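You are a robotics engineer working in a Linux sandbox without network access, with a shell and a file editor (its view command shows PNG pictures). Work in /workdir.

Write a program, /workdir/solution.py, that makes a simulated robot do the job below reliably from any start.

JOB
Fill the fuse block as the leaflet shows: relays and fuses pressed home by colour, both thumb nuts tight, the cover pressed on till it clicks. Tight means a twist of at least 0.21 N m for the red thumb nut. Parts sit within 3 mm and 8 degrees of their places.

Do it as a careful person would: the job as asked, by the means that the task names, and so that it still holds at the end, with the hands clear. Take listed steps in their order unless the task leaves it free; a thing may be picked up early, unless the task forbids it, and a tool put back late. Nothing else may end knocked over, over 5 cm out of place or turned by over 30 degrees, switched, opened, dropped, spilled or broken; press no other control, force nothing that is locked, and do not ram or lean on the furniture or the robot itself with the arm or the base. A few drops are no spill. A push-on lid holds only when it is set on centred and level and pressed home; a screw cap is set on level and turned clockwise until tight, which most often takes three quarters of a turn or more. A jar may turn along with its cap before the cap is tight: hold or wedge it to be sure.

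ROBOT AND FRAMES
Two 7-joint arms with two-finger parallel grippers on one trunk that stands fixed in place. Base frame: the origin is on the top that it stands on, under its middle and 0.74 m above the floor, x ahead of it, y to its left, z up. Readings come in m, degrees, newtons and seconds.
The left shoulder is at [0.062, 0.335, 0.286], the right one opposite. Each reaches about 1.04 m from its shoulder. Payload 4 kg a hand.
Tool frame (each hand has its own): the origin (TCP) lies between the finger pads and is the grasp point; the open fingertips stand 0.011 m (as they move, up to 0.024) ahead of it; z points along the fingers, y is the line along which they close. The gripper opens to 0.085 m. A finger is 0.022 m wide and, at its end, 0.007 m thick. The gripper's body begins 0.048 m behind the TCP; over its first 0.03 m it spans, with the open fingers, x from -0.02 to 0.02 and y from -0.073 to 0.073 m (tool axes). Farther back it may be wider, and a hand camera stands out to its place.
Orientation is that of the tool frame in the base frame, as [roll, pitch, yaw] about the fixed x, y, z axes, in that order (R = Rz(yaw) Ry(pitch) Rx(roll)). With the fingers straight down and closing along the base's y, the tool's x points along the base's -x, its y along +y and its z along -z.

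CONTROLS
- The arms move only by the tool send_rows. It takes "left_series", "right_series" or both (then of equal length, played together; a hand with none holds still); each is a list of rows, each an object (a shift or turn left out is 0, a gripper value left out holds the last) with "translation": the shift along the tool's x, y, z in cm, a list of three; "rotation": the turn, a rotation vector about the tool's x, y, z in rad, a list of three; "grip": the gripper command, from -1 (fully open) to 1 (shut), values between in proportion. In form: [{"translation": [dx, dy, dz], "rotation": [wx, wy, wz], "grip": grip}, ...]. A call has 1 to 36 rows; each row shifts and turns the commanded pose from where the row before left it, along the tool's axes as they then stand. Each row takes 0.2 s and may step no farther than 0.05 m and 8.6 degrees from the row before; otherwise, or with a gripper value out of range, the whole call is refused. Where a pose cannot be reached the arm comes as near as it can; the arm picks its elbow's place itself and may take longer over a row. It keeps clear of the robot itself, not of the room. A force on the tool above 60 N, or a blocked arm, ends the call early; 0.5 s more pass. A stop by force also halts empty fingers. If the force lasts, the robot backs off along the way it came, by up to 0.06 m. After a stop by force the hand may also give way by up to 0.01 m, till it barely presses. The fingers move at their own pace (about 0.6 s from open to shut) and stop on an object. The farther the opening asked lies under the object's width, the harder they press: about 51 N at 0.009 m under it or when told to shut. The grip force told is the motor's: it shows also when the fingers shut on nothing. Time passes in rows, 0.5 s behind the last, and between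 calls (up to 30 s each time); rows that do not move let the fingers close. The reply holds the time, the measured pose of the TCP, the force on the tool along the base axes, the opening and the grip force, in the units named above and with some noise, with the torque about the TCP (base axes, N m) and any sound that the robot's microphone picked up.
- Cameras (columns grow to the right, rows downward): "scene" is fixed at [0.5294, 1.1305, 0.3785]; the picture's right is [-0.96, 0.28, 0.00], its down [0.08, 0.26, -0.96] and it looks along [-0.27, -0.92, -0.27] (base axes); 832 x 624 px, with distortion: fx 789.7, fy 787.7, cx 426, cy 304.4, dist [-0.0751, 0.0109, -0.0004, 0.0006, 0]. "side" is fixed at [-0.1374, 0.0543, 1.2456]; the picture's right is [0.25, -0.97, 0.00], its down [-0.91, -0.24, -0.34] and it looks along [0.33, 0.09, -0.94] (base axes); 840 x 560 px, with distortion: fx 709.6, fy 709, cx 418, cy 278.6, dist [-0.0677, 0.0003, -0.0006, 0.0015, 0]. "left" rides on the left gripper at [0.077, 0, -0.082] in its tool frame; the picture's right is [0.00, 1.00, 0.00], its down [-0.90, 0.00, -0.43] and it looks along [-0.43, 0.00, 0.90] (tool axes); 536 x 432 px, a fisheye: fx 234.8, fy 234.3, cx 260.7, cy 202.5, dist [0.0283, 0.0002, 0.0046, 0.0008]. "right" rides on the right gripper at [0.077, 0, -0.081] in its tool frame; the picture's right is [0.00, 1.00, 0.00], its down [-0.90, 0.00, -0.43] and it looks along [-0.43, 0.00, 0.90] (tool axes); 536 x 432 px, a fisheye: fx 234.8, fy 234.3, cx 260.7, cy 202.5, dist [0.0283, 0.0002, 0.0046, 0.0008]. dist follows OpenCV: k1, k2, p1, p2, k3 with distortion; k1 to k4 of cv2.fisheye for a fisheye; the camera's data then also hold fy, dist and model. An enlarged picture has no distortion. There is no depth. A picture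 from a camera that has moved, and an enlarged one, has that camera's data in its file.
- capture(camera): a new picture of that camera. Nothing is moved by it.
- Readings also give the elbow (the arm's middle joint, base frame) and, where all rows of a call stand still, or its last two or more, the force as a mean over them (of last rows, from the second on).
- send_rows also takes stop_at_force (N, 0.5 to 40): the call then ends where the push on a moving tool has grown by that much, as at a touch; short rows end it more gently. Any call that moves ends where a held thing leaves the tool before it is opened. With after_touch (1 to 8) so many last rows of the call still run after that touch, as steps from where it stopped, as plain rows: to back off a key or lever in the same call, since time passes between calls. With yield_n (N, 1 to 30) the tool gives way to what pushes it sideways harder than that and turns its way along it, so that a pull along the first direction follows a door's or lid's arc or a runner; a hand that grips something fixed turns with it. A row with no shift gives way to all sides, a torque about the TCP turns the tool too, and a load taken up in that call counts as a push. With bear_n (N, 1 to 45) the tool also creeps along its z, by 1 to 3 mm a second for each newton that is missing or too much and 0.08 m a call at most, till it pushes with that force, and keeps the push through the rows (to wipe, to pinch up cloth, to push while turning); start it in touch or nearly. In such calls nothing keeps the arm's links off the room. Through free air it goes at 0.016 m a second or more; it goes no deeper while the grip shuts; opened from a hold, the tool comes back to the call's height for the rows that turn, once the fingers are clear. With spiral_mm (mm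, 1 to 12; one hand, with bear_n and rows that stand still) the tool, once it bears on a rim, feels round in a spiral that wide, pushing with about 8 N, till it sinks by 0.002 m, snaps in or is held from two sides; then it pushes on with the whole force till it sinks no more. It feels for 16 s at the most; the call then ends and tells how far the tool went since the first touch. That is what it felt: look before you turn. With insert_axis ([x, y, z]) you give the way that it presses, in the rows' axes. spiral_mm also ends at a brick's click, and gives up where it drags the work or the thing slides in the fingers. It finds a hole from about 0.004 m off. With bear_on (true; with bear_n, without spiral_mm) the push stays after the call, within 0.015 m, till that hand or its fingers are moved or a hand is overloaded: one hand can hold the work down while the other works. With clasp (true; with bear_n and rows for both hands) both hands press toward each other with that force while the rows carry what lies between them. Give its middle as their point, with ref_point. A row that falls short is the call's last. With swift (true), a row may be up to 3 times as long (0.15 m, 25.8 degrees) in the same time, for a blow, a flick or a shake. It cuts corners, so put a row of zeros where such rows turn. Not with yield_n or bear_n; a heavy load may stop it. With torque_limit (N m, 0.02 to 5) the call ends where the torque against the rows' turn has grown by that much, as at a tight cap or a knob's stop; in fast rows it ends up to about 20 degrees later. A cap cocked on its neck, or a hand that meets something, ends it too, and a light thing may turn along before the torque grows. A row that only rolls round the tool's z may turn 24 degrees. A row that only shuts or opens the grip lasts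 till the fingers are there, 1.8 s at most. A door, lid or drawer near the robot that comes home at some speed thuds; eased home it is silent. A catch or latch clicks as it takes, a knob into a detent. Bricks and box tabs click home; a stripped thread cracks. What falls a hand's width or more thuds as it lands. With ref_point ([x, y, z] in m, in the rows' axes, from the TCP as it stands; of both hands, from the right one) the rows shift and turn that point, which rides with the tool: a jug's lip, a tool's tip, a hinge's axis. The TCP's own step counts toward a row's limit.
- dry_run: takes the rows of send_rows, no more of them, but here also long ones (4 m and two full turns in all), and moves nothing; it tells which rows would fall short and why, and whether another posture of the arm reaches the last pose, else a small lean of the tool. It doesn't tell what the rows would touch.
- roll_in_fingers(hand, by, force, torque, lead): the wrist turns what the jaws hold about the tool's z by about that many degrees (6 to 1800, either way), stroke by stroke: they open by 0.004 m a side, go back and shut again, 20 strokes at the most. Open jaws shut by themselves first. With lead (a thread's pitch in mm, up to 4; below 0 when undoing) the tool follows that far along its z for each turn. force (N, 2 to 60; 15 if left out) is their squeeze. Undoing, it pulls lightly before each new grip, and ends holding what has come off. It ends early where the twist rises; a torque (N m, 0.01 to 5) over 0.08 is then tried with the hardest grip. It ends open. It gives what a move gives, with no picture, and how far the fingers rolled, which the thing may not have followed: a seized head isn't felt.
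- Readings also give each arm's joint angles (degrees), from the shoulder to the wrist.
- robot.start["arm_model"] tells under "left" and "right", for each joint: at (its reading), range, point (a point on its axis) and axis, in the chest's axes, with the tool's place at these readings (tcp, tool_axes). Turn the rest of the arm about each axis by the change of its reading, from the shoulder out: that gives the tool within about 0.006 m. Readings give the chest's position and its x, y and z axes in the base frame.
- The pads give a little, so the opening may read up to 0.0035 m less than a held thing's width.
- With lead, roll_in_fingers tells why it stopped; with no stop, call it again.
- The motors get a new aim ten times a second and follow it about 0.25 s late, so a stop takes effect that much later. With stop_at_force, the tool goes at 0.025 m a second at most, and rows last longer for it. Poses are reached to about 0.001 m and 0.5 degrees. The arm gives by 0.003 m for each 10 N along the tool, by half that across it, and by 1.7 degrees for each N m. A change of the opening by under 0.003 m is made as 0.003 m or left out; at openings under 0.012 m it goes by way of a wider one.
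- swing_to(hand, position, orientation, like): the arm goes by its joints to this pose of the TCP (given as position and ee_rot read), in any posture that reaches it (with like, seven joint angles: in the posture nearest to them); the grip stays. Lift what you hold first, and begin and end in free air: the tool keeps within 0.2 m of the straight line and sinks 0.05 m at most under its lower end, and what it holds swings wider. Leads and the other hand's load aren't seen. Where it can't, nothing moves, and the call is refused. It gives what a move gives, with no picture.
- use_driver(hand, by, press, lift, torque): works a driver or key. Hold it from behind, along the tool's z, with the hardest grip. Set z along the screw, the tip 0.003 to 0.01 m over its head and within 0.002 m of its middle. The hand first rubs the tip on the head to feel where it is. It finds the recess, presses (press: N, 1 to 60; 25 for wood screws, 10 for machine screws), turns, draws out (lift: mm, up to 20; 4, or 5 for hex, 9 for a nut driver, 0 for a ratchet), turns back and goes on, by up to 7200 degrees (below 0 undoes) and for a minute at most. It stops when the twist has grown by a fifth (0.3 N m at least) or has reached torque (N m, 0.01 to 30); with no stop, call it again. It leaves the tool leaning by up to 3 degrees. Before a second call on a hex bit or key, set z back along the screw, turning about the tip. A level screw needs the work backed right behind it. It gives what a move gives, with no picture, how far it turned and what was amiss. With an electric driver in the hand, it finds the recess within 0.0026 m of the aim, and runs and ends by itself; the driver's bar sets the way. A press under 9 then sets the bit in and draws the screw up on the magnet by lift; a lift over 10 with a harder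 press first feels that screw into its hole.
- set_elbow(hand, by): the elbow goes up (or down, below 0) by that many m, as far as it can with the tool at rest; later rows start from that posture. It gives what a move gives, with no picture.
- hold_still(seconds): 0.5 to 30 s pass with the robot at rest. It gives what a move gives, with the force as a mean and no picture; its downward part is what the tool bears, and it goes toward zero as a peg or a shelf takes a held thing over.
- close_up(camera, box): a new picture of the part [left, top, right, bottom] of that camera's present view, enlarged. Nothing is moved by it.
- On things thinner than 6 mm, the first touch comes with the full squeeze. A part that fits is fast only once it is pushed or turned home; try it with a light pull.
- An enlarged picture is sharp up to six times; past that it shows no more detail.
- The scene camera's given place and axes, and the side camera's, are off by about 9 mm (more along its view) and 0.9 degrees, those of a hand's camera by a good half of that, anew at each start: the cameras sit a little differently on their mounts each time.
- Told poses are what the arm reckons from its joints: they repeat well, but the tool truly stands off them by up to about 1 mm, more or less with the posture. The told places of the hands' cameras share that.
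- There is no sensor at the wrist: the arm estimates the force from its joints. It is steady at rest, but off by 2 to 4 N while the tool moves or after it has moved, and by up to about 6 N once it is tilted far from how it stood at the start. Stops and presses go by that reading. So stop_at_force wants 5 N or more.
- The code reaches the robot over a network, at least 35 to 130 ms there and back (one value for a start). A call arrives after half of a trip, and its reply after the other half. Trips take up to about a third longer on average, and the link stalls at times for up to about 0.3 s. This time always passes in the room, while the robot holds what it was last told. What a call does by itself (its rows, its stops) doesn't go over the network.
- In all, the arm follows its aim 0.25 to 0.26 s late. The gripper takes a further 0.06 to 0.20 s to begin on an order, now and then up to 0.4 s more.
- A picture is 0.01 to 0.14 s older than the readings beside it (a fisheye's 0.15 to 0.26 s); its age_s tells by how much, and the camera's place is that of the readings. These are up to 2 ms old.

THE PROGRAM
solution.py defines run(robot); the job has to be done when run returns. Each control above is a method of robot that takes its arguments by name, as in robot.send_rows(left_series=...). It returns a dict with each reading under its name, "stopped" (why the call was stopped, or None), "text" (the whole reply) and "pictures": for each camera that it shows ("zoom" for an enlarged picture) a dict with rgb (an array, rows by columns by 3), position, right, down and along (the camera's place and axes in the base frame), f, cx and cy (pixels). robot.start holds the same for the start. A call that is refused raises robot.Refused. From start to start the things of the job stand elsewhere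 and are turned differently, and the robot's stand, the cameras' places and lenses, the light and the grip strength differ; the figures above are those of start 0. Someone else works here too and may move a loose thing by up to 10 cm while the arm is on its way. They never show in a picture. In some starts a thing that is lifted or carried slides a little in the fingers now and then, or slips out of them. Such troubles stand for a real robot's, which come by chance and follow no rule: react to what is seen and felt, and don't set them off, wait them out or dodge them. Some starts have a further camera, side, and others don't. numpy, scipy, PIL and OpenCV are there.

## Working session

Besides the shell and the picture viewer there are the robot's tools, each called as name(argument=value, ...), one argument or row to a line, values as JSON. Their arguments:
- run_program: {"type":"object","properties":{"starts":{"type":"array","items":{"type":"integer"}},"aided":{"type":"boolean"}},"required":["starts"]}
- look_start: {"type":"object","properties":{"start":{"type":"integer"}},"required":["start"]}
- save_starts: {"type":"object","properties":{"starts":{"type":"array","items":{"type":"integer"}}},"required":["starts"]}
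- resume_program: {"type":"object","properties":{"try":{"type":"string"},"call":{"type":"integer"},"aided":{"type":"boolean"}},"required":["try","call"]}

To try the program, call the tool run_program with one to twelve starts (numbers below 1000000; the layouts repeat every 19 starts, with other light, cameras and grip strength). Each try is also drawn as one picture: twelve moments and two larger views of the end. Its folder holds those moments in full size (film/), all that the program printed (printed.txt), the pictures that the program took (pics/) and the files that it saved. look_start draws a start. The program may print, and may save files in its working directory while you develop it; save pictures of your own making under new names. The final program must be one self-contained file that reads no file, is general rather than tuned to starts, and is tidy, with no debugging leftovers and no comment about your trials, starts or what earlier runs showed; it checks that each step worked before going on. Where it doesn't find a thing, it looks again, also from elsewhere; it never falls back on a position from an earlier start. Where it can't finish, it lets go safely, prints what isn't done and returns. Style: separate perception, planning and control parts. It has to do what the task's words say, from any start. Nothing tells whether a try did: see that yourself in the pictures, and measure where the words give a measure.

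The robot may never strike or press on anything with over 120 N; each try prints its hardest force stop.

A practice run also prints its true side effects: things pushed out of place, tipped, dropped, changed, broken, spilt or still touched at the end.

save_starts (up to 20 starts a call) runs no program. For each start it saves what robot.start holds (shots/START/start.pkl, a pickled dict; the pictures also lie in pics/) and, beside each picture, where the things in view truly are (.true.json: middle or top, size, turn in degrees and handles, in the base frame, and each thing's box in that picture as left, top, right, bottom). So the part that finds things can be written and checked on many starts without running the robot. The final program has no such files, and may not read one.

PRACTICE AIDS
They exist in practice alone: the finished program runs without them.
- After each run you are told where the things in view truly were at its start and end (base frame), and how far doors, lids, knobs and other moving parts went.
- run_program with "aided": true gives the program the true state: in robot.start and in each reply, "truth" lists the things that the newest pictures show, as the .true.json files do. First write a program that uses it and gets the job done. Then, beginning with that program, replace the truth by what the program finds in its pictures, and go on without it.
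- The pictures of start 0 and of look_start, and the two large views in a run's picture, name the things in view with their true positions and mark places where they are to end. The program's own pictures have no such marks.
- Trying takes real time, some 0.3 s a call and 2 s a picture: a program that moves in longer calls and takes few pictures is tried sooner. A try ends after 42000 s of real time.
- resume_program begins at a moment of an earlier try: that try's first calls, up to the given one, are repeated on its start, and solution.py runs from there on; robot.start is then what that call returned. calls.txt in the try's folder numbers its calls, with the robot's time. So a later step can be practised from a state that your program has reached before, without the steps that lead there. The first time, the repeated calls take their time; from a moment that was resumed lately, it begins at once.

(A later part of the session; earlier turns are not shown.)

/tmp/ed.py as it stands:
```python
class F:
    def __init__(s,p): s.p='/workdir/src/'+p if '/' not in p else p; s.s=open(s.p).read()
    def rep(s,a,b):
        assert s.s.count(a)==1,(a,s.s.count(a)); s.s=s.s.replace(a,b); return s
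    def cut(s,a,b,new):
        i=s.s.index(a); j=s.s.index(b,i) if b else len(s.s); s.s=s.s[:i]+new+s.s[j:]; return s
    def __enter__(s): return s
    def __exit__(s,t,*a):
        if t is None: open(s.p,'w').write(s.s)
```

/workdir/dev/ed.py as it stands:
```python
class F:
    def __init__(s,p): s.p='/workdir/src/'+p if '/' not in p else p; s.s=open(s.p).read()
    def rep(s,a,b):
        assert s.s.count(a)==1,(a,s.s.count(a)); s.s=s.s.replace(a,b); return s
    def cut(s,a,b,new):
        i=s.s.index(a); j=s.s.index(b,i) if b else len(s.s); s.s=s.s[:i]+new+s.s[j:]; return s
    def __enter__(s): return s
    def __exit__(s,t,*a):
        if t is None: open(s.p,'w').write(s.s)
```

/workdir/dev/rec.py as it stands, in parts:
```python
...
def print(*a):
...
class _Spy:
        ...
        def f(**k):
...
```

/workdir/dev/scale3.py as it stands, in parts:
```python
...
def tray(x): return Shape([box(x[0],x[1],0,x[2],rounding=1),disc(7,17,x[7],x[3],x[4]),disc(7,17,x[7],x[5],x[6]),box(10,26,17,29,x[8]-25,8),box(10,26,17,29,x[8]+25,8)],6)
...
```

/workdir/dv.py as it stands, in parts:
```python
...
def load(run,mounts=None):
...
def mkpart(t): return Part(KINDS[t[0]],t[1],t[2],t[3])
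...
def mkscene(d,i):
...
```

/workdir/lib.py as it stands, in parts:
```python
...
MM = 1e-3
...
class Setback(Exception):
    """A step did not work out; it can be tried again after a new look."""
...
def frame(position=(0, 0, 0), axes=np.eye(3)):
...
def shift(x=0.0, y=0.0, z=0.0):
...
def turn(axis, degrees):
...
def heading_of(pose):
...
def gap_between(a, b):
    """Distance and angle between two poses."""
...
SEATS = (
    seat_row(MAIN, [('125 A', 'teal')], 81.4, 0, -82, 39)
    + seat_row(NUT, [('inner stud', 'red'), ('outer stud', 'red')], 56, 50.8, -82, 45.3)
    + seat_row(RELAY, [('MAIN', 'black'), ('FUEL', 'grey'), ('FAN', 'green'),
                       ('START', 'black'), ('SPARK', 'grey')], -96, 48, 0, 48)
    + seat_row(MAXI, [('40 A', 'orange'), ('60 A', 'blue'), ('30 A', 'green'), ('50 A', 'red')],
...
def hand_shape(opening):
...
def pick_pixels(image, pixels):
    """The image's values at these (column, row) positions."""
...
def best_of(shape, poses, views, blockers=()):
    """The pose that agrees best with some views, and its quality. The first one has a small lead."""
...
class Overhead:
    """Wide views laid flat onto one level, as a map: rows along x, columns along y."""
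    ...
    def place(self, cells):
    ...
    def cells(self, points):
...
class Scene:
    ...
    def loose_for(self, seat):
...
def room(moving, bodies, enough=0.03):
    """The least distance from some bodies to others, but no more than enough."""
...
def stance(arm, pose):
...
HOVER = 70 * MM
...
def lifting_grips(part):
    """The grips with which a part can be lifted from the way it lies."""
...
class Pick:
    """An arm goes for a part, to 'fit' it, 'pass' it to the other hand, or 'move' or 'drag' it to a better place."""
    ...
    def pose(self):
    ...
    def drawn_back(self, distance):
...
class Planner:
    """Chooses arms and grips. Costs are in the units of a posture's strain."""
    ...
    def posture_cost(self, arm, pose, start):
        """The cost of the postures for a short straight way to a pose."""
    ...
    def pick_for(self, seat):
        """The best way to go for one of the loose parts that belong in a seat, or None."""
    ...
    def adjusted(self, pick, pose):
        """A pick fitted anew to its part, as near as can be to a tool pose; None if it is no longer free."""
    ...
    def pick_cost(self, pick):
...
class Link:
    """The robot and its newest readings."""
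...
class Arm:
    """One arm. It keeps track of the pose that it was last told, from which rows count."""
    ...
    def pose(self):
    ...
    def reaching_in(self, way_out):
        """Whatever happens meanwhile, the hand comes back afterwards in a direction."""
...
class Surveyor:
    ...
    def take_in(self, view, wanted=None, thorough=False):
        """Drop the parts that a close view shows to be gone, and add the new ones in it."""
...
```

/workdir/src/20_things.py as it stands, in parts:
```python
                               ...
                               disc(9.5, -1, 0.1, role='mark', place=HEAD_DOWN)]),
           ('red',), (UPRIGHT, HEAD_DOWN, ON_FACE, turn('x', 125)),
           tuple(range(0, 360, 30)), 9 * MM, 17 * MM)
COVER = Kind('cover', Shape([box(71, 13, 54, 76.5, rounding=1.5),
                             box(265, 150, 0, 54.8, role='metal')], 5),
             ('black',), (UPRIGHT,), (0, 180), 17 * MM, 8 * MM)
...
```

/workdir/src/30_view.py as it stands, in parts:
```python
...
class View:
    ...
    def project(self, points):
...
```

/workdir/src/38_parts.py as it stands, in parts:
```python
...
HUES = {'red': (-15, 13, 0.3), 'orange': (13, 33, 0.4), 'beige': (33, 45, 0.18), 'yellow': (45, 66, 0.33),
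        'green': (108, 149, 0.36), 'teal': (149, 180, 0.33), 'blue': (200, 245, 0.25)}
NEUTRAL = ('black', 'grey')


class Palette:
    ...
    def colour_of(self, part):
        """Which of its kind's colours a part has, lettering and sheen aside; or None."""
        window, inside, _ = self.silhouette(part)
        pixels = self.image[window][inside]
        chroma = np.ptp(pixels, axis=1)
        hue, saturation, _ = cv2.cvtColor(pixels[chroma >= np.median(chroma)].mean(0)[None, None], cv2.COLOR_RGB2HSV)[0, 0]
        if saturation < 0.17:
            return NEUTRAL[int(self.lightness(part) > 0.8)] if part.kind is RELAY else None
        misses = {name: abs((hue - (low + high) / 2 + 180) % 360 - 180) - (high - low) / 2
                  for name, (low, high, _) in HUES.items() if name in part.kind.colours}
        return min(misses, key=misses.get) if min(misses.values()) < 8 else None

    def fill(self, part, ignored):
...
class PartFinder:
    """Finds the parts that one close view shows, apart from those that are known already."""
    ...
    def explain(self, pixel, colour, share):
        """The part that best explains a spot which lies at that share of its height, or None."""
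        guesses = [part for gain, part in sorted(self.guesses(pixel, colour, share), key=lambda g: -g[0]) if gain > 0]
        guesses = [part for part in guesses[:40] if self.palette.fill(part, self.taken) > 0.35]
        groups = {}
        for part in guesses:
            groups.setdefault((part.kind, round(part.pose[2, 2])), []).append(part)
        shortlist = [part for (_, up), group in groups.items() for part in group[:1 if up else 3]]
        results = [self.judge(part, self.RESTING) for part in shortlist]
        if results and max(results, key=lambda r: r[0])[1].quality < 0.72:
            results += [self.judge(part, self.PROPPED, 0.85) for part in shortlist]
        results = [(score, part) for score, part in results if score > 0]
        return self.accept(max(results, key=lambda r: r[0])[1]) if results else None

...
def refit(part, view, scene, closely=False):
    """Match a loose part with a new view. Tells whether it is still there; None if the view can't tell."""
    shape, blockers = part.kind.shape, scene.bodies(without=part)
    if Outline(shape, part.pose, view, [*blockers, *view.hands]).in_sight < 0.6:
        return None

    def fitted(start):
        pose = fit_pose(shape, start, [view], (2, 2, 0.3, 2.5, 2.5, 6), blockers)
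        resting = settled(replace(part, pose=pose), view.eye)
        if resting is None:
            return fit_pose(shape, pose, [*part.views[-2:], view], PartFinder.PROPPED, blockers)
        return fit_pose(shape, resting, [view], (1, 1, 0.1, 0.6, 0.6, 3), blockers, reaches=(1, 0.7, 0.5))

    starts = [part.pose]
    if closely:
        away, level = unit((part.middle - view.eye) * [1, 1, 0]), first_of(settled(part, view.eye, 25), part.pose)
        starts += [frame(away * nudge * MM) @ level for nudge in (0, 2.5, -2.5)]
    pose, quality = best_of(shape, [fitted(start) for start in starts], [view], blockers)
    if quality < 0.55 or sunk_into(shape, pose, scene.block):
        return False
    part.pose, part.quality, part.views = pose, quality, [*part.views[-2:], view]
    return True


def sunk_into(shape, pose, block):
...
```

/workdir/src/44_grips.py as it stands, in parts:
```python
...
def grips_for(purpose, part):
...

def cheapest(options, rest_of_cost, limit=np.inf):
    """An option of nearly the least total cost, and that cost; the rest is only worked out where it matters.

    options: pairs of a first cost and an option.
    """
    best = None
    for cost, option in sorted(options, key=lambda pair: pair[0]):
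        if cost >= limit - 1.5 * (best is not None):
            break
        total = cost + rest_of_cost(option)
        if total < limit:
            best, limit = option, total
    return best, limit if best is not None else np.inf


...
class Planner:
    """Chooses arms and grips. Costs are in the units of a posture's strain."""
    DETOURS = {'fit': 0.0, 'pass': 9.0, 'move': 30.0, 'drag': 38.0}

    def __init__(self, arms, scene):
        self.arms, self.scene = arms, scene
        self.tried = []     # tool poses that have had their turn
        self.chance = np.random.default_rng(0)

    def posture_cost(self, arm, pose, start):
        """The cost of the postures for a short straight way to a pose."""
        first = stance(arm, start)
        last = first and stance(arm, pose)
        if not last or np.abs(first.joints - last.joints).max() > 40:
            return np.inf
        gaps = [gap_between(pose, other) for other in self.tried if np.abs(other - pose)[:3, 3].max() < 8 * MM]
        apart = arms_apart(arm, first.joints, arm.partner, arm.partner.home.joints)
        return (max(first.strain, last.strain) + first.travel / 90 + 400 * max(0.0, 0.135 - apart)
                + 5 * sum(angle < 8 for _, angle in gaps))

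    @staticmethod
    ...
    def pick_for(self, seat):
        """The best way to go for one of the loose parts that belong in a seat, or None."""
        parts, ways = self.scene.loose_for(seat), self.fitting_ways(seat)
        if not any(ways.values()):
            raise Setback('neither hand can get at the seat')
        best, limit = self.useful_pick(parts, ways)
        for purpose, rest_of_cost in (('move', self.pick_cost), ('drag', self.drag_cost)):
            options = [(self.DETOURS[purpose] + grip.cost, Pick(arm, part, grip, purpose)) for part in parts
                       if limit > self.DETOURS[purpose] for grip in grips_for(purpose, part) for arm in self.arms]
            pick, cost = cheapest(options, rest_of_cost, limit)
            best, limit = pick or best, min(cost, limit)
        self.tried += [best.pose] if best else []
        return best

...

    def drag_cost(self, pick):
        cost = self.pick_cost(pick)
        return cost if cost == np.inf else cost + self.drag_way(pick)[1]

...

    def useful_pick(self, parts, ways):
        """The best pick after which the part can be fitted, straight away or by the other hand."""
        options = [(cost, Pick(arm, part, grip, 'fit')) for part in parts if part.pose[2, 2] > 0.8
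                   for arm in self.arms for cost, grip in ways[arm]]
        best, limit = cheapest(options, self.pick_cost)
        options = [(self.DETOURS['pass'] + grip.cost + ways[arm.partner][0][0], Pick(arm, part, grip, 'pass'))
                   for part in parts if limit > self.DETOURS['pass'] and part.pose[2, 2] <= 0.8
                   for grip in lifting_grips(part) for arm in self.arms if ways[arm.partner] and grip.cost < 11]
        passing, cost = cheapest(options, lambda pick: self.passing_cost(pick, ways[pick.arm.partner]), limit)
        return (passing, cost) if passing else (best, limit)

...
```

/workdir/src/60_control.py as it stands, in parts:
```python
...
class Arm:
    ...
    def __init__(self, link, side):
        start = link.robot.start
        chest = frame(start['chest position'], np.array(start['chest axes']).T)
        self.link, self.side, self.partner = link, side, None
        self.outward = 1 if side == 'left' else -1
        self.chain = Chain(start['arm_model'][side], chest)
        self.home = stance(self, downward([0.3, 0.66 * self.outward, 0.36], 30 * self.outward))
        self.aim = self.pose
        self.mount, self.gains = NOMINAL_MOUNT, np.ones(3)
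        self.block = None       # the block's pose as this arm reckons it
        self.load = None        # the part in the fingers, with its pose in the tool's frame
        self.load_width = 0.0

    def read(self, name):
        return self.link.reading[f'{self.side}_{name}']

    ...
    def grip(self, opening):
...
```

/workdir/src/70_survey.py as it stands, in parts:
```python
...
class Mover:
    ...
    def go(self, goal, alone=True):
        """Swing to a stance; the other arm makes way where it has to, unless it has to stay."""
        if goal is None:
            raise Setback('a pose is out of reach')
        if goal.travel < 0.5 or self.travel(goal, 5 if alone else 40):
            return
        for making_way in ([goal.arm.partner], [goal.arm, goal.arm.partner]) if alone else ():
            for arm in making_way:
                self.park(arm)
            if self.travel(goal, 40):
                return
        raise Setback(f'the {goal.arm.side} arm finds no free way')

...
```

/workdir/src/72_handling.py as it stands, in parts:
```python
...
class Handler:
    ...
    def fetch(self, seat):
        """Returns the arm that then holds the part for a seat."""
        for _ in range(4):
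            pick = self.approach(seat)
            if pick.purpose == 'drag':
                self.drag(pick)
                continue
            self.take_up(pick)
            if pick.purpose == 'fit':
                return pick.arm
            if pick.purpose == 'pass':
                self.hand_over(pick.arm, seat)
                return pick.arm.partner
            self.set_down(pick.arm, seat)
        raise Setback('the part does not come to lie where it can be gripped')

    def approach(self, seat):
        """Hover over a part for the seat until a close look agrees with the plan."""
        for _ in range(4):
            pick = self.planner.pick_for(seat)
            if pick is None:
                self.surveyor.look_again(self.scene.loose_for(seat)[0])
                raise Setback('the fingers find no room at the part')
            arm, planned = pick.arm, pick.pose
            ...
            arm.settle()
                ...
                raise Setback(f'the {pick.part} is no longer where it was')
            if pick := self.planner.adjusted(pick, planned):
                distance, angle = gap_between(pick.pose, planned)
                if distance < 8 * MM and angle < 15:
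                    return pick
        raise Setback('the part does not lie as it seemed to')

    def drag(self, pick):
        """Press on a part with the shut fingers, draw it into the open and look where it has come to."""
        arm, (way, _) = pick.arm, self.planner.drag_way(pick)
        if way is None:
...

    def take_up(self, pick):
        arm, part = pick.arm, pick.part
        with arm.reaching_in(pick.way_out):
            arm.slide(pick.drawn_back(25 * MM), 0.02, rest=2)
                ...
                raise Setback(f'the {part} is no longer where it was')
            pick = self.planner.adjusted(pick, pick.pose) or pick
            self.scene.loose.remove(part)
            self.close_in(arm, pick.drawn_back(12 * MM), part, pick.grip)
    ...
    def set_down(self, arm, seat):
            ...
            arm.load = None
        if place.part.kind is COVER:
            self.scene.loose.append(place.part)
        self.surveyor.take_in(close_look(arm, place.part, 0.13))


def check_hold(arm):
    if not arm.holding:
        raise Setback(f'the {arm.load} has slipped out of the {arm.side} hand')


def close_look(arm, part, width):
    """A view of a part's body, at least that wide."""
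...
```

```bash
cd /workdir && cat dev/rec.py && ls runs | tail -30 && cat lg && grep -h REFUSED runs/030_start*/log.txt | cut -c1-260 | head -30
```

```text
import pickle as _pk, time as _tm, traceback as _tb, sys as _sys, builtins as _bi, glob as _gl
_REC=[]; _LOG=open('log.txt','w'); _J=[None]; _N=[0]; _SN={}; _P=[0]; _TR=[None]; _T0=_tm.time()
np.set_printoptions(precision=3,suppress=True,linewidth=200)
class _Abort(Exception): pass
def note(*a):
    t=_J[0].link.reading['t'] if _J[0] else 0
    _LOG.write(f'#{_N[0]} t{t:.0f} v{len(_REC)} '+' '.join(str(x.round(1) if isinstance(x,np.ndarray) and np.abs(x).max()>0.0 and a[0] in('measure_load',) else x) for x in a).replace('\n',' | ')+'\n'); _LOG.flush()
def print(*a):
    note('PRINT',*a); _P[0]+=1
    _bi.print(*a)
    if _P[0]>_OPT.get('setbacks',12): raise _Abort('too many setbacks')
def _stack(): return [f.name for f in _tb.extract_stack()][-12:-2]
def _pt(p): return (p.kind.name,p.colour,p.pose.copy(),p.quality)
def _state():
    sc=_J[0].scene
    return dict(block=sc.block,tray=sc.tray,fixtures=[(None,p) if s in(TRUNK,ARM_BASE,LEAFLET,WALL) else ((s.low,s.high),p) for s,p in sc.fixtures],loose=[_pt(p) for p in sc.loose],fitted={SEATS.index(s):_pt(p) for s,p in sc.fitted.items()},
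      loads={a.side:(_pt(a.load),a.load_width) for a in _J[0].arms if a.load})
_KEEP=('overview','calibrate','locate','search','approach','take_up','hand_over','take_over','inspect','set_down','line_up','look_at','check_tray','find_cover')
class _Spy:
    def __init__(s,r,start): s._r=r; s.start=start; s.Refused=r.Refused
    def __getattr__(s,n):
        def f(**k):
            _N[0]+=1; r=getattr(s._r,n)(**k)
            if r.get('pictures') and 'truth' in r: _TR[0]=r['truth']
            return r
        return f
_view_of=Arm.view_of
def _rec_view_of(self,pic):
    v=_view_of(self,pic)
    if pic is not self.link.robot.start['pictures'][self.side]:
        meta={k:x for k,x in pic.items() if k!='rgb'}; st=_stack()
        _REC.append(dict(tag='wide' if 'overview' in st else '/'.join(n for n in st if n in _KEEP),meta=meta,png=cv2.imencode('.jpg',pic['rgb'],[cv2.IMWRITE_JPEG_QUALITY,98,cv2.IMWRITE_JPEG_SAMPLING_FACTOR,cv2.IMWRITE_JPEG_SAMPLING_FACTOR_444])[1],tool=self.pose,opening=self.opening,side=self.side,joints=self.joints,t=self.link.reading['t'],
            partner=(self.partner.opening,self.partner.pose),state=_state(),truth=_TR[0]))
    return v
Arm.view_of=_rec_view_of
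def _err(part,axes=np.eye(3)):
    T=_TR[0]
    if not T or part.kind in(NUT,COVER): return ''
    T=T['things'] if isinstance(T,dict) else T
    c=carry(part.pose,np.mean(part.kind.shape.bounds,0)); T=[t for t in T if 'centre' in t]
    if not T: return ''
    t=min(T,key=lambda t:np.linalg.norm(c-t['centre']))
    return 'err %s tilt %s/%.0f'%(((c-t['centre'])@axes/MM).round(1),t.get('tilt'),np.degrees(np.arccos(np.clip(part.pose[2,2],-1,1))))
_act=Link.act
def _rec_act(self,control,**k):
    try: r=_act(self,control,**k)
    except Refusal as e: note('    REFUSED',k.get('hand'),np.round(k.get('position',0),3),np.round(k.get('like',0)),str(e)[:300]); raise
    extra=[l for l in r['text'].split('\n') if l.strip() and not re.match(r'(t:|left_|right_|chest|(left|right) joints allow|stops so far|hardest press)',l)]
    if extra or 'bear_n' in k:
        side=k.get('hand') or ('left' if 'left_series' in k else 'right')
        note('   ',control,side,*[f'{a}={b}' for a,b in k.items() if a in('bear_n','spiral_mm','stop_at_force')],'F',r[side+'_force'],'w',r[side+'_opening'],*extra)
    if r['t']>_OPT.get('tmax',3500): _OPT['tmax']=1e9; raise _Abort('too long')
    return r
Link.act=_rec_act
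def _wrap(cls,name,show):
    f=getattr(cls,name)
    def _w(self,*a,**k):
        t0=_tm.process_time(); r=f(self,*a,**k); s=show(r,self,*a)
        if s: note(name,s,'cpu %.1f'%(_tm.process_time()-t0) if _tm.process_time()-t0>2 else '')
        return r
    setattr(cls,name,_w)
_wrap(Planner,'pick_for',lambda p,_,seat:p and f'== {seat}: {p.arm.side} {p.purpose} at {p.part.middle} q{p.part.quality:.2f} up {p.part.pose[2,2]:.2f} lean {np.degrees(np.arccos(min(1,-p.pose[2,2]))):.0f} gripcost {p.grip.cost:.1f}')
_wrap(Planner,'resting_place',lambda p,*a:f'{p.part.middle}')
_wrap(Surveyor,'calibrate',lambda ok,s:f'{ok} '+' '.join(str(a.block[:2,3]/MM)+' %.2f'%heading_of(a.block) for a in s.arms if ok))
_wrap(Surveyor,'begin',lambda _,s:f'wall {s.scene.fixtures[4][1][0,3]:.3f} {len(s.scene.loose)} {[(k.name,c) for k,c in s.scene.lacking()]}')
_ml=measure_load
def measure_load(arm,*a):
    r=_ml(arm,*a); e=_err(arm.load_in_place,arm.pose[:3,:3])
    if e: note('      held',e)
    return r
_fill=Job.fill
def _rec_fill(self,seat):
    i=SEATS.index(seat)
    if i>_OPT.get('until',99): raise _Abort('until')
    _SN[_N[0]]=dict(seat=i,state=_state(),aims={a.side:a.aim for a in self.arms},busy=self.link.busy.side)
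    note('snapshot seat',i,'real %.0f'%(_tm.time()-_T0))
    return _fill(self,seat)
Job.fill=_rec_fill
def _restore(J,d,call):
    K={k.name:k for k in LOOSE_KINDS+(COVER,)}; mk=lambda t:Part(K[t[0]],t[1],t[2],t[3]); sn=d['snaps'].get(call) or dict(state=d['_st'],aims={a.side:a.pose for a in J.arms},busy='left',seat=0); st=sn['state']; sc=J.scene
    sc.fixtures=[([TRUNK,ARM_BASE,ARM_BASE,LEAFLET,WALL][k] if b is None else Shape([box(*(b[1]-b[0])[:2]/MM,b[0][2]/MM,b[1][2]/MM)],10),p) for k,(b,p) in enumerate(st['fixtures'])]
    sc.block,sc.tray,sc.loose,sc.fitted=st['block'],st['tray'],[mk(p) for p in st['loose']],{SEATS[k]:mk(p) for k,p in st['fitted'].items()}
    sc.bench=Overhead.__new__(Overhead); sc.bench.bench=sc.bench.seen=d['bench']
    if not any(s is WALL for s,_ in sc.fixtures): sc.fixtures.insert(4,(WALL,spot_wall(sc.bench)))
    for a in J.arms:
        a.mount,a.block,a.gains,a.aim=d['mounts'][a.side],d['blocks'][a.side],d['gains'][a.side],sn['aims'][a.side]
        if a.side in st['loads']: a.load,a.load_width=mk(st['loads'][a.side][0]),st['loads'][a.side][1]
        if a.side==sn['busy']: J.link.busy=a
    if 'recal' in _OPT:
        for a in J.arms: a.mount,a.block=_pk.load(open('/tmp/newcal.pkl','rb'))['015_start21',a.side]
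    J.surveyor.begin=lambda:None
    f=J.fill; J.fill=lambda seat:f(seat) if SEATS.index(seat)>=sn['seat'] else None
    _N[0]=call
def run(robot):
    start=robot.start; d=None
    if 'resume' in _OPT:
        d=_pk.load(open(_gl.glob('/workdir/runs/%s*/rec.pkl'%_OPT['resume'][0])[0],'rb'))
        if len(_OPT['resume'])>2: d['_st']=d['views'][_OPT['resume'][2]]['state']
        del d['views']
        start={**d['start'],**{k:v for k,v in start.items() if k!='pictures'},'arm_model':d['start']['arm_model']}
    J=_J[0]=Job(_Spy(robot,start))
    if d: _restore(J,d,_OPT['resume'][1])
    try: (globals().get('_test') or Job.do)(J)
    except _Abort as e: note('ABORT',e); _bi.print('ABORT',e)
    except Exception: note('CRASH',_tb.format_exc()); _bi.print(_tb.format_exc()[-900:])
    finally:
        note('END real %.0f cpu %.0f'%(_tm.time()-_T0,_tm.process_time()))
        _pk.dump(dict(views=_REC,mounts={a.side:a.mount for a in J.arms},blocks={a.side:a.block for a in J.arms},gains={a.side:a.gains for a in J.arms},end=_state(),snaps=_SN,
            bench=J.scene.bench.bench if J.scene.bench else None,start={k:v for k,v in start.items() if k!='truth'}),open('rec.pkl','wb'))
012_start27
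012_start28
012_start29
012_start30
012_start31
013_start25
014_start21
015_start21
016_start21
017_start21
018_start21
019_start21
020_start21
021_start21
022_start39
022_start51
023_start39
024_start39
025_start39
026_start39
027_start57
027_start65
027_start66
027_start67
028_start66
029_start76
030_start82
030_start85
030_start89
030_start91
#!/bin/bash
# condensed log: ./lg 015 [width] [grep -v pattern]
cat runs/$1*/log.txt | grep -v -E "${3:-snapshot}" | cut -c1-${2:-200}
#150 t447 v36     REFUSED left [0.389 0.092 0.084] [  9.  35.   0. 128. -77.  37. 152.] swing_to was refused: it found no way there; nothing moved
#152 t451 v36     REFUSED left [0.389 0.092 0.084] [  9.  35.   0. 128. -77.  37. 152.] swing_to was refused: it found no way there; nothing moved
#513 t1277 v98     REFUSED left [0.42  0.02  0.142] [ 14.  33.   0. 120. -76.  45. -39.] swing_to was refused: it found no way there; nothing moved
#514 t1277 v98     REFUSED left [0.42  0.02  0.142] [ 14.  33.   0. 120. -76.  45. -39.] swing_to was refused: it found no way there; nothing moved
#515 t1277 v98     REFUSED left [ 0.405 -0.024  0.22 ] [  38.   18.   -0.  108.  -22.   36. -150.] swing_to was refused: it found no way there; nothing moved
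#517 t1282 v98     REFUSED left [0.42  0.02  0.142] [ 14.  33.   0. 120. -76.  45. -39.] swing_to was refused: it found no way there; nothing moved
#226 t774 v48     REFUSED left [0.42  0.001 0.149] [ 17.  32.   0. 119. -77.  44. 138.] swing_to was refused: it found no way there; nothing moved
#227 t774 v48     REFUSED left [0.42  0.001 0.149] [ 17.  32.   0. 119. -77.  44. 138.] swing_to was refused: it found no way there; nothing moved
#557 t1306 v104     REFUSED right [ 0.18  -0.008  0.075] [ 57.  63. -40.  82.  32.  95. 164.] swing_to was refused: it found no way there; nothing moved
#559 t1309 v104     REFUSED right [ 0.18  -0.008  0.075] [ 57.  63. -40.  82.  32.  95. 164.] swing_to was refused: it found no way there; nothing moved
#561 t1311 v104     REFUSED right [ 0.18  -0.008  0.075] [ 57.  63. -40.  82.  32.  95. 164.] swing_to was refused: it found no way there; nothing moved
#565 t1329 v104     REFUSED right [ 0.18  -0.008  0.075] [ 57.  63. -40.  82.  32.  95. 164.] swing_to was refused: it found no way there; nothing moved
#567 t1333 v104     REFUSED right [ 0.18  -0.008  0.075] [ 57.  63. -40.  82.  32.  95. 164.] swing_to was refused: it found no way there; nothing moved
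#569 t1334 v104     REFUSED right [ 0.18  -0.008  0.075] [ 57.  63. -40.  82.  32.  95. 164.] swing_to was refused: it found no way there; nothing moved
#570 t1334 v104     REFUSED right [ 0.186 -0.017  0.075] [ 54.  57. -20.  83.   8.  87. 164.] swing_to was refused: it found no way there; nothing moved
#571 t1334 v104     REFUSED right [ 0.186 -0.017  0.075] [ 54.  57. -20.  83.   8.  87. 164.] swing_to was refused: it found no way there; nothing moved
#573 t1341 v104     REFUSED right [ 0.186 -0.017  0.075] [ 54.  57. -20.  83.   8.  87. 164.] swing_to was refused: it found no way there; nothing moved
#575 t1343 v104     REFUSED right [ 0.186 -0.017  0.075] [ 54.  57. -20.  83.   8.  87. 164.] swing_to was refused: it found no way there; nothing moved
#579 t1362 v104     REFUSED right [ 0.186 -0.017  0.075] [ 54.  57. -20.  83.   8.  87. 164.] swing_to was refused: it found no way there; nothing moved
#581 t1365 v104     REFUSED right [ 0.186 -0.017  0.075] [ 54.  57. -20.  83.   8.  87. 164.] swing_to was refused: it found no way there; nothing moved
#583 t1367 v104     REFUSED right [ 0.186 -0.017  0.075] [ 54.  57. -20.  83.   8.  87. 164.] swing_to was refused: it found no way there; nothing moved
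#591 t1434 v112     REFUSED left [0.42  0.02  0.142] [ 14.  33.   0. 120. -76.  45. -39.] swing_to was refused: it found no way there; nothing moved
#592 t1434 v112     REFUSED left [0.42  0.02  0.142] [ 14.  33.   0. 120. -76.  45. -39.] swing_to was refused: it found no way there; nothing moved
#593 t1434 v112     REFUSED left [ 0.359 -0.016  0.22 ] [  35.   11.    0.  129.  -71.   22. -101.] swing_to was refused: it found no way there; nothing moved
#595 t1436 v112     REFUSED left [0.42  0.02  0.142] [ 14.  33.   0. 120. -76.  45. -39.] swing_to was refused: it found no way there; nothing moved
#643 t1522 v120     REFUSED right [ 0.456 -0.052  0.077] [ 10.  51.   0.  93. -47.  65. 142.] swing_to was refused: it found no way there; nothing moved
#645 t1527 v120     REFUSED right [ 0.456 -0.052  0.077] [ 10.  51.   0.  93. -47.  65. 142.] swing_to was refused: it found no way there; nothing moved
#646 t1527 v120     REFUSED right [ 0.365 -0.157  0.22 ] [-13.  21. -20. 111. -29.  64. 163.] swing_to was refused: it found no way there; nothing moved
#648 t1530 v120     REFUSED right [ 0.456 -0.052  0.077] [ 10.  51.   0.  93. -47.  65. 142.] swing_to was refused: it found no way there; nothing moved
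#682 t1598 v127     REFUSED right [ 0.42  -0.02   0.142] [ 14.  33.   0. 120. -76.  45. -39.] swing_to was refused: it found no way there; nothing moved
```

```bash
cd /workdir && ./py - <<'E'
from ed import F
with F('20_things.py') as f:
    f.rep("turn('x', 125)", "turn('x', 54)")
with F('72_handling.py') as f:
    f.rep("""        for _ in range(4):
            pick = self.planner.pick_for(seat)
            if pick is None:""", """        for _ in range(4):
            if not self.scene.loose_for(seat):
                raise Setback('the part has been lost from sight')
            pick = self.planner.pick_for(seat)
            if pick is None:""")
    f.rep("""            if pick := self.planner.adjusted(pick, planned):
                distance, angle = gap_between(pick.pose, planned)
                if distance < 8 * MM and angle < 15:
                    return pick
""", """            pick = self.planner.adjusted(pick, planned)
            if pick and is_near(pick.pose, planned):
                return pick
""")
    f.rep("""        arm, part = pick.arm, pick.part
        with arm.reaching_in(pick.way_out):""", """        arm, part, planned = pick.arm, pick.part, pick.pose
        with arm.reaching_in(pick.way_out):""")
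    f.rep("""            pick = self.planner.adjusted(pick, pick.pose) or pick
""", """            pick = self.planner.adjusted(pick, planned) or pick
            if not is_near(pick.pose, planned):
                raise Setback(f'the {part} does not lie as it seemed to')
""")
    f.rep("""        if place.part.kind is COVER:
            self.scene.loose.append(place.part)
        self.surveyor.take_in(close_look(arm, place.part, 0.13))
""", """        self.scene.loose.append(place.part)
        self.surveyor.take_in(close_look(arm, place.part, 0.13), place.part)


def is_near(pose, planned):
    distance, angle = gap_between(pose, planned)
    return distance < 8 * MM and angle < 15
""")
with F('38_parts.py') as f:
    f.rep("""                  for name, (low, high, _) in HUES.items() if name in part.kind.colours}
        return min(misses, key=misses.get) if min(misses.values()) < 8 else None
""", """                  for name, (low, high, least) in HUES.items() if name in part.kind.colours and saturation > least - 0.05}
        return min(misses, key=misses.get) if min(misses.values(), default=np.inf) < 8 else None
""")
    f.rep("""    pose, quality = best_of(shape, [fitted(start) for start in starts], [view], blockers)
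    if quality < 0.55""", """    pose, quality = best_of(shape, [fitted(start) for start in starts], [view], blockers)
    if closely and quality < GOOD_MATCH and part.kind is not COVER:
        others = [other for other in (*scene.loose, *scene.fitted.values()) if other is not part]
        rival = PartFinder(view, scene, others, [part.kind]).explain(view.project(part.middle), part.colour, 0.5)
        if rival and rival.quality > quality + 0.05:
            pose, quality, part.views = rival.pose, rival.quality, []
    if quality < 0.55""")
    f.rep("[1].quality < 0.72:", "[1].quality < GOOD_MATCH:")
    f.rep("NEUTRAL = ('black', 'grey')\n", "NEUTRAL = ('black', 'grey')\nGOOD_MATCH = 0.72   # the quality below which other ways to lie are tried\n")
E
grep -n "def project" -A14 src/30_view.py; cat dev/plan.py; cat dev/emul.py
```

```text
30:    def project(self, points):
31-        local = (np.asarray(points) - self.eye) @ self.camera[:3, :3]
32-        if self.fisheye is None:
33-            return local[..., :2] / np.maximum(local[..., 2:], 1e-6) * self.focal + self.centre
34-        radius = np.maximum(np.linalg.norm(local[..., :2], axis=-1, keepdims=True), 1e-9)
35-        angle = np.arctan2(radius, local[..., 2:])
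36-        bent = angle * np.polyval([*self.fisheye[::-1], 1], angle ** 2)
37-        return local[..., :2] / radius * bent * self.focal + self.centre
38-
39-    def on_level(self, pixels, height):
40-        """Where the rays through these pixels of an enlarged picture meet a level plane."""
41-        flat = (np.asarray(pixels) - self.centre) / self.focal
42-        rays = np.concatenate([flat, np.ones_like(flat[..., :1])], -1) @ self.camera[:3, :3].T
43-        return self.eye + rays * (height - self.eye[2]) / rays[..., 2:]
44-
from dv import *
import sys,time,os,types
from multiprocessing import Pool
class FakeRobot:
    Refused=RuntimeError
    def __init__(s,n): s.start=pickle.load(open(f'shots/{n}/start.pkl','rb'))
KINDS={k.name:k for k in LOOSE_KINDS+(COVER,)}
def world(n):
    d=pickle.load(open(f'scenes/{n}.pkl','rb')); link=Link(FakeRobot(n)); L=Arm(link,'left'); R=Arm(link,'right'); L.partner,R.partner=R,L
    sc=Scene([(TRUNK,np.eye(4))]+[(ARM_BASE,shift(*a.chain.shoulder[:2])) for a in (L,R)]+[(LEAFLET,d['leaf']),(WALL,shift(0.64))]+d['clutter'],d['block'],d['tray'])
    sc.loose=[Part(KINDS[k],c,p,1.0) for k,c,p in d['parts']]; sc.bench=Overhead.__new__(Overhead); sc.bench.bench=np.zeros((400,880),bool); sc.bench.bench[20:330,280:760]=True
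    return L,R,sc
def job(n):
    L,R,sc=world(n); P=Planner([L,R],sc); out=[]; T=time.time()
    for seat in SEATS:
        t0=time.time()
        try:
            p=P.pick_for(seat)
            if p is None: raise Setback()
            pass; lean=np.degrees(np.arccos(min(1,-p.pose[2,2])))
            c=P.useful_pick(sc.loose_for(seat),P.fitting_ways(seat))[1] if '-c' in sys.argv else 0
            s=f"{seat.kind.name[:2]}:{p.arm.side[0].upper()}{p.purpose[0]}"+(f"/{lean:.0f}" if lean>3 else '')+(f"(c{c:.0f})" if c>16 else '')
            if p.purpose=='pass':
                m,g=P.meeting(p.arm,p.grip,P.fitting_ways(seat)[p.arm.partner]); s+=f"m{g.cost:.0f}"
            if p.purpose in('move','drag'): s+=str(p.part.middle[:2].round(2))
            if p.purpose=='drag': s+=str(P.drag_way(p)[0][:2].round(2))
            sc.loose.remove(p.part)
        except Setback as e: s=f'[{seat.colour} {seat.kind.name} NONE {[q.middle[:2].round(2) for q in sc.loose_for(seat)]}]'
        if time.time()-t0>6: s+=f'<{time.time()-t0:.0f}s>'
        out.append(s); sc.fitted[seat]=Part(seat.kind,seat.colour,sc.block@seat.pose)
    print(n,' '.join(out),'%.0fs'%(time.time()-T),flush=True)
if __name__=='__main__':
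    ns=[int(a) for a in sys.argv[1:] if a.isdigit()] or sorted(int(f[7:-4]) for f in glob.glob('scenes/*.pkl'))
    with Pool(2) as P: P.map(job,ns,1)
"""offline emulation of arm readings"""
from dev.plan import *
def put(arm,joints,opening=None):
    T=arm.chain.forward(np.array(joints,float))[0]; r=arm.link.reading=dict(arm.link.reading)
    r[arm.side+'_joint angles']=list(joints); r[arm.side+'_position']=T[:3,3]; r[arm.side+'_ee_rot']=Rotation.from_matrix(T[:3,:3]).as_euler('xyz',degrees=True); arm.aim=T
    if opening is not None: r[arm.side+'_opening']=opening
```

```bash
cd /workdir && ./lg 030_start89 230 'snapshot|   press|held err|line_up|lowered|send_rows|roll_in|felt|look_at|measure_load|REFUSED' | sed -n 1,200p | grep -n -i -E "red blade|PRINT" | head -30; cat dv.py
```

```text
32:#417 t1044 v80 pick_for == red blade fuse (10 A): left drag at [ 0.134 -0.293  0.003] q0.86 up 0.00 lean 40 gripcost 6.7 cpu 2.7
33:#428 t1064 v82 pick_for == red blade fuse (10 A): left drag at [ 0.16  -0.307  0.003] q0.89 up 0.00 lean 20 gripcost 3.3 cpu 2.1
34:#439 t1081 v84 pick_for == red blade fuse (10 A): left drag at [ 0.175 -0.332  0.003] q0.91 up -0.00 lean 20 gripcost 3.3 cpu 4.2
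35:#450 t1100 v86 pick_for == red blade fuse (10 A): left drag at [ 0.161 -0.308  0.003] q0.92 up 0.00 lean 20 gripcost 3.3 cpu 2.2
36:#461 t1119 v88 PRINT red blade fuse (10 A): the part does not come to lie where it can be gripped
37:#461 t1119 v88 pick_for == red blade fuse (10 A): left drag at [ 0.175 -0.333  0.003] q0.94 up 0.00 lean 20 gripcost 3.3 cpu 4.4
38:#472 t1137 v90 pick_for == red blade fuse (10 A): left drag at [ 0.161 -0.307  0.003] q0.94 up 0.00 lean 20 gripcost 3.3 cpu 2.8
39:#483 t1156 v92 pick_for == red blade fuse (10 A): left drag at [ 0.176 -0.331  0.003] q0.92 up 0.00 lean 20 gripcost 3.3 cpu 4.5
40:#494 t1175 v94 pick_for == red blade fuse (10 A): left drag at [ 0.161 -0.306  0.003] q0.89 up -0.00 lean 40 gripcost 6.7 cpu 2.7
41:#505 t1193 v96 PRINT red blade fuse (10 A): the part does not come to lie where it can be gripped
42:#505 t1193 v96 pick_for == red blade fuse (10 A): right drag at [ 0.175 -0.33   0.003] q0.87 up 0.00 lean 40 gripcost 6.7 cpu 4.4
43:#517 t1222 v98 pick_for == red blade fuse (10 A): left drag at [ 0.161 -0.307  0.003] q0.81 up 0.00 lean 40 gripcost 6.7 cpu 3.2
44:#531 t1248 v100 pick_for == red blade fuse (10 A): left drag at [ 0.176 -0.331  0.003] q0.90 up -0.00 lean 20 gripcost 3.3 cpu 5.3
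45:#542 t1270 v102 pick_for == red blade fuse (10 A): right move at [ 0.167 -0.348  0.003] q0.98 up -0.00 lean 45 gripcost 13.9 cpu 3.2
48:#569 t1334 v104 PRINT red blade fuse (10 A): the right arm finds no free way
50:#583 t1367 v104 PRINT red blade fuse (10 A): the right arm finds no free way
52:#589 t1385 v105 pick_for == red blade fuse (10 A): left pass at [ 0.18  -0.109  0.003] q0.92 up 0.02 lean 0 gripcost 4.4 
53:#599 t1407 v107 PRINT red blade fuse (10 A): the red blade fuse is no longer where it was
54:#607 t1422 v109 pick_for == red blade fuse (10 A): right drag at [ 0.215 -0.016  0.003] q0.85 up -0.00 lean 0 gripcost 0.0 cpu 5.8
55:#617 t1443 v111 pick_for == red blade fuse (10 A): right pass at [0.172 0.007 0.003] q0.93 up 0.00 lean 0 gripcost 4.2 
79:#935 t1978 v166 PRINT The fuse block is filled and covered.
import pickle,glob,json,numpy as np,cv2
from lib import *
np.set_printoptions(precision=2,suppress=True,linewidth=170)
def load(run,mounts=None):
    d=pickle.load(open(sorted(glob.glob(f'runs/{run}/rec.pkl'))[-1],'rb')); out=[]
    mounts=mounts or d.get('mounts') or {}
    for r in d['views']:
        v=View(dict(r['meta'],rgb=cv2.imdecode(r['png'],1)),r['tool'],mounts.get(r['side'],NOMINAL_MOUNT),r['opening']); v.tag=r['tag']; v.side=r['side']; v.load=r.get('load'); v.t=r.get('t'); out.append(v)
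        if 'partner' in r: v.hands.append((hand_shape(r['partner'][0]),r['partner'][1]))
    for side in('left','right'):
        W=[v for v in out if v.side==side and v.tag=='wide']
        g=d.get('gains',{}).get(side, white_balance(W) if W else np.ones(3))
        for v in out:
            if v.side==side: v.gains=g
    return out,d
def sheet(ims,cols,out,size=None,labels=None):
    ims=[np.clip(np.nan_to_num(i),0,255).astype(np.uint8) for i in ims]; ims=[np.dstack([i]*3) if i.ndim==2 else i for i in ims]
    if size: ims=[cv2.resize(i,None,fx=size/max(i.shape),fy=size/max(i.shape),interpolation=cv2.INTER_AREA) for i in ims]
    h=max(i.shape[0] for i in ims); w=max(i.shape[1] for i in ims); M=np.zeros((-(-len(ims)//cols)*h,cols*w,3),np.uint8)
    for k,i in enumerate(ims):
        y,x=k//cols*h,k%cols*w; M[y:y+i.shape[0],x:x+i.shape[1]]=i
        cv2.putText(M,str(labels[k] if labels else k),(x+3,y+13),0,0.42,(255,255,0),1,cv2.LINE_AA)
    cv2.imwrite(out,M[...,::-1])
def truth(start):
    th={}
    for f in sorted(glob.glob(f'shots/{start%19}/pics/*.true.json')):
        for t in json.load(open(f))['things']: th[(t['name'],tuple(t['centre']))]=t
    return list(th.values())
def draw(v,bodies,im=None,blockers=(),col=(255,0,255),up=1):
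    im=(cv2.resize(v.rgb,None,fx=up,fy=up,interpolation=cv2.INTER_CUBIC) if im is None else im).copy()
    for shape,pose in bodies:
        o=Outline(shape,pose,v,blockers)
        for u,n,r in zip((o.pixels+0.5)*up-0.5,o.normals,o.body_rim):
            t=np.array([-n[1],n[0]])*1.5
            cv2.line(im,tuple(((u-t)*16).astype(int)),tuple(((u+t)*16).astype(int)),col if r else (0,255,255),1,cv2.LINE_AA,4)
    return im
X14=np.load('/workdir/cal14.npy'); M14=NOMINAL_MOUNT@twist(X14[:6]/1000); B14=shift(X14[6]/1000,X14[7]/1000)@turn('z',X14[8])
def old7(): 
    out=[]
    for n,z,(p,R),w in pickle.load(open('runs/007_start14/views.pkl','rb')):
        v=View(z,frame(p,R),M14,w if np.isscalar(w) else 0.085); v.tag=n; out.append(v)
    return out
KINDS={k.name:k for k in LOOSE_KINDS+(COVER,)}
def mkpart(t): return Part(KINDS[t[0]],t[1],t[2],t[3])
def showrun(run,ids,out='/tmp/v.png',cols=4,size=380,overlay=True):
    d=pickle.load(open(sorted(glob.glob(f'runs/{run}*/rec.pkl'))[-1],'rb')); ims=[]; lab=[]
    for i in ids:
        r=d['views'][i]; v=mkview(d,i)
        st=(d['views'][i+1]['state'] if overlay=='after' and i+1<len(d['views']) else r['state'])
        bodies=[mkpart(p).body for p in st['loose']+list(st['fitted'].values())]
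        for side,(p,w) in st['loads'].items():
            q=mkpart(p); bodies.append((q.kind.shape,(r['tool'] if side==r['side'] else r['partner'][1])@q.pose))
        im=cv2.resize(v.rgb,None,fx=size/536,fy=size/536,interpolation=cv2.INTER_AREA)
        ims.append(draw(v,bodies,im=im,up=size/536) if overlay else im); lab.append(f"{i} {r['side'][0]} {r['tag'][-30:]}")
    sheet(ims,cols,out,labels=lab); return d
def mkview(d,i):
    r=d['views'][i]; v=View(dict(r['meta'],rgb=cv2.imdecode(r['png'],1)),r['tool'],d['mounts'][r['side']],r['opening'],d['gains'][r['side']])
    v.hands.append((hand_shape(r['partner'][0]),r['partner'][1])); return v
def mkscene(d,i):
    st=d['views'][i]['state']; fx=[]
    for k,(b,p) in enumerate(st['fixtures']):
        fx.append(([TRUNK,ARM_BASE,ARM_BASE,LEAFLET,WALL][k] if b is None else Shape([box(*(b[1]-b[0])[:2]/MM,b[0][2]/MM,b[1][2]/MM)],10),p))
    return Scene(fx,st['block'],st['tray'],[mkpart(p) for p in st['loose']],{SEATS[k]:mkpart(p) for k,p in st['fitted'].items()})
def pads(opening,th=6.5,dg=0.0):
    gap=opening/2/MM+dg; tip=tip_reach(opening)/MM; out=[]
    arc=[(7+4*np.sin(a),tip-4+4*np.cos(a)) for a in np.radians([90,60,30,0])]
    outline=[(11,tip-37.5)]+arc+[(-x,z) for x,z in arc[::-1]]+[(-11,tip-37.5)]
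    for side in (turn('z',0),turn('z',180)):
        out.append(Solid(outline,-gap-th,-gap,place=side@turn('x',90)))
    return Shape(out,1.0)
```

```bash
cd /workdir && python build.py >/dev/null && cat > dev/sc.py <<'E'
"""offline scene from a recorded run"""
from dev.emul import *
def world_at(run,i):
    d=pickle.load(open(sorted(glob.glob(f'runs/{run}*/rec.pkl'))[-1],'rb'))
    class R: Refused=RuntimeError; start=d['start']
    link=Link(R); L=Arm(link,'left'); Rr=Arm(link,'right'); L.partner,Rr.partner=Rr,L
    sc=mkscene(d,i); sc.bench=Overhead.__new__(Overhead); sc.bench.bench=sc.bench.seen=d['bench']
    r=d['views'][i]
    for a in (L,Rr):
        a.mount,a.block=d['mounts'][a.side],d['blocks'][a.side]
        if a.side==r['side']: put(a,r['joints'],r['opening'])
        else: put(a,stance(a,r['partner'][1]).joints,r['partner'][0])
        if a.side in r['state']['loads']: a.load,a.load_width=mkpart(r['state']['loads'][a.side][0]),r['state']['loads'][a.side][1]
    return L,Rr,sc,d
E
./py - <<'E'
from dev.sc import *
L,R,sc,d=world_at('030_start89',84)
P=Planner([L,R],sc); seat=SEATS[12]; print(seat)
part=sc.loose_for(seat)[0]; print(part.middle, part.pose[:3,:3])
print([ (s.high-s.low,p[:3,3]) for s,p in sc.fixtures[5:]], sc.tray[:3,3],heading_of(sc.tray), sc.block[:3,3])
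print([(str(p),p.middle) for p in sc.loose])
for arm in (L,R):
    out=[]
    for g in lifting_grips(part):
        pk=Pick(arm,part,g,'move'); pc=P.posture_cost(arm,pk.pose,pk.drawn_back(HOVER))
        if pc<np.inf: out.append((round(g.cost+P.pick_cost(pk),1),round(g.cost,1),round(pc,1),round(np.degrees(np.arccos(min(1,-pk.pose[2,2]))))))
    print(arm.side,sorted(out)[:8],len(out))
E
```

```text
red blade fuse (10 A)
[ 0.17 -0.33  0.  ] [[-0.96  0.   -0.27]
 [-0.27  0.    0.96]
 [ 0.    1.   -0.  ]]
[(array([0.21, 0.16, 0.14]), array([0.56, 0.45, 0.  ]))] [ 0.33 -0.37 -0.  ] -90.03432957405889 [ 0.36 -0.06  0.  ]
[('beige blade fuse', array([ 0.27, -0.41,  0.02])), ('yellow blade fuse', array([ 0.22, -0.27,  0.  ])), ('blue blade fuse', array([ 0.19, -0.41,  0.  ])), ('black cover', array([0.18, 0.15, 0.06])), ('red blade fuse', array([ 0.17, -0.33,  0.  ])), ('green blade fuse', array([ 0.13, -0.25,  0.  ])), ('blue blade fuse', array([ 0.17, -0.19,  0.  ])), ('beige blade fuse', array([-0.12, -0.32,  0.01]))]
left [(np.float64(inf), 1.1, np.float64(15.2), 0), (np.float64(inf), 1.1, np.float64(18.4), 0), (np.float64(inf), 1.4, np.float64(15.3), 0), (np.float64(inf), 1.4, np.float64(18.5), 0), (np.float64(inf), 1.5, np.float64(14.9), 0), (np.float64(inf), 1.5, np.float64(18.3), 0), (np.float64(inf), 1.6, np.float64(15.2), 0), (np.float64(inf), 1.6, np.float64(18.5), 0)] 72
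right [(np.float64(18.3), 13.9, np.float64(4.4), 45), (np.float64(23.3), 18.9, np.float64(4.4), 45)] 2
```

```bash
cd /workdir && ./py - <<'E'
from ed import F
with F('44_grips.py') as f:
    f.rep("'move': 30.0, 'drag': 38.0}", "'move': 30.0, 'drag': 34.0}")
    f.cut("        for purpose, rest_of_cost in (('move', self.pick_cost)", "        self.tried += [best.pose]",
"""        for (purpose, plan), part in itertools.product((('move', self.lifting_pick), ('drag', self.dragging_pick)), parts):
            if limit > self.DETOURS[purpose]:
                pick, cost = plan(part, grips_for(purpose, part), limit - self.DETOURS[purpose])
                best, limit = pick or best, min(cost + self.DETOURS[purpose], limit)
""")
    f.cut("    def drag_cost(self, pick):", "    def useful_pick(", '''    def lifting_pick(self, part, grips, limit):
        """The best pick that just lifts a part, and its cost, if that is under a limit."""
        return cheapest([(grip.cost, Pick(arm, part, grip, 'move')) for grip in grips for arm in self.arms], self.pick_cost, limit)

    def dragging_pick(self, part, grips, limit):
        """The best pick that drags a part into the open, and its cost, if that is under a limit."""
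        ways = self.drag_ways(part)
        least = min((cost for cost, _ in ways), default=np.inf)

        def rest_of_cost(pick):
            cost = self.pick_cost(pick)
            return cost if cost == np.inf else cost + self.drag_way(pick, ways)[1] - least

        return cheapest([(grip.cost + least, Pick(arm, part, grip, 'drag')) for grip in grips for arm in self.arms], rest_of_cost, limit)

    def drag_ways(self, part):
        """The free level shifts of a part, each after its cost: that of the way, and of lifting it from the end."""
        bodies, bench, shape = self.scene.bodies(without=part), self.scene.bench, part.kind.shape
        raised, grips, found = shift(z=2 * MM) @ part.pose, lifting_grips(part), []
        tightest = min(room([(shape, raised)], bodies), MM) - 0.3 * MM
        ways = [length * turn('z', heading)[:3, 0] for length in (0.03, 0.05, 0.08, 0.11) for heading in range(0, 360, 30)]
        clearances = pick_pixels(bench.clearances(bodies, bench_edge=True), bench.cells(part.middle + ways)[:, ::-1])
        for way, clear in zip(ways, clearances):
            if clear > shape.radius and room(swept(shape, raised, way), bodies) > tightest:
                lifting = self.lifting_pick(replace(part, pose=frame(way) @ part.pose), grips, 20)[1]
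                found.append((100 * max(0.05 - clear, 0) + 30 * np.linalg.norm(way) + min(lifting, 25), way))
        return found

    def drag_way(self, pick, ways):
        """The best of a part's ways along which the dragging hand gets too, and its cost."""
        bodies = self.scene.bodies(without=pick.part)

        def hand_cost(way):
            cost = self.posture_cost(pick.arm, frame(way) @ pick.pose, pick.pose) / 4
            return cost if cost < np.inf and room(swept(hand_shape(0), pick.pose, way), bodies) > MM else np.inf

        return cheapest(ways, hand_cost)

''')
    f.rep('''def cheapest(options''', '''def swept(shape, pose, way):
    """A shape at some places along a straight shift."""
    return [(shape, frame(way * share) @ pose) for share in np.linspace(0, 1, int(np.linalg.norm(way) / (8 * MM)))[1:]]


def cheapest(options''')
    f.rep("""                + 5 * sum(angle < 8 for _, angle in gaps))""", """                + 5 * sum(angle < 8 for _, angle in gaps)
                + 10 * sum(np.abs(first.joints - joints).max() < 20 for joints in arm.barred))""")
with F('72_handling.py') as f:
    f.rep("self.planner.drag_way(pick)", "self.planner.drag_way(pick, self.planner.drag_ways(pick.part))")
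with F('60_control.py') as f:
    f.rep("""        self.load_width = 0.0

""", """        self.load_width = 0.0
        self.barred = []        # postures to which no way was found

""")
with F('70_survey.py') as f:
    f.rep("""        raise Setback(f'the {goal.arm.side} arm finds no free way')""", """        goal.arm.barred.append(goal.joints)
        raise Setback(f'the {goal.arm.side} arm finds no free way')""")
E
python build.py >/dev/null; ./py - <<'E'
from dev.sc import *
for i in (80,82,84,109):
    L,R,sc,d=world_at('030_start89',i)
    P=Planner([L,R],sc); seat=SEATS[12]
    t=time.time(); p=P.pick_for(seat); print(i,p.arm.side,p.purpose,p.part.middle,'%.1fs'%(time.time()-t))
    if p.purpose=='drag':
        t=time.time(); W=P.drag_ways(p.part); print(P.drag_way(p,W),sorted([round(c) for c,_ in W]),'%.1fs'%(time.time()-t))
E
```

```text
80 left drag [ 0.13 -0.29  0.  ] 14.4s
(array([ 0.07, -0.04,  0.  ]), np.float64(8.893185933402423)) [9, 9, 12, 13, 15, 15, 17, 18, 19, 20, 21, 21, 22, 24, 26, 26, 26, 27, 29, 29, 29, 30] 11.1s
82 left drag [ 0.16 -0.31  0.  ] 18.7s
(array([ 0.04, -0.03,  0.  ]), np.float64(8.513359553743896)) [8, 9, 9, 9, 10, 10, 14, 15, 17, 17, 18, 18, 18, 19, 19, 19, 20, 20, 21, 22, 23, 25, 28, 28, 29, 29, 29, 29, 30, 30, 32] 14.7s
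84 right move [ 0.17 -0.33  0.  ] 16.0s
109 right drag [ 0.22 -0.02  0.  ] 20.4s
(array([-0.04,  0.02,  0.  ]), np.float64(5.645968519784296)) [5, 6, 6, 6, 6, 6, 6, 7, 7, 8, 8, 8, 9, 9, 10, 12, 18, 21, 29, 29, 29, 29, 30, 31, 31] 17.2s
```

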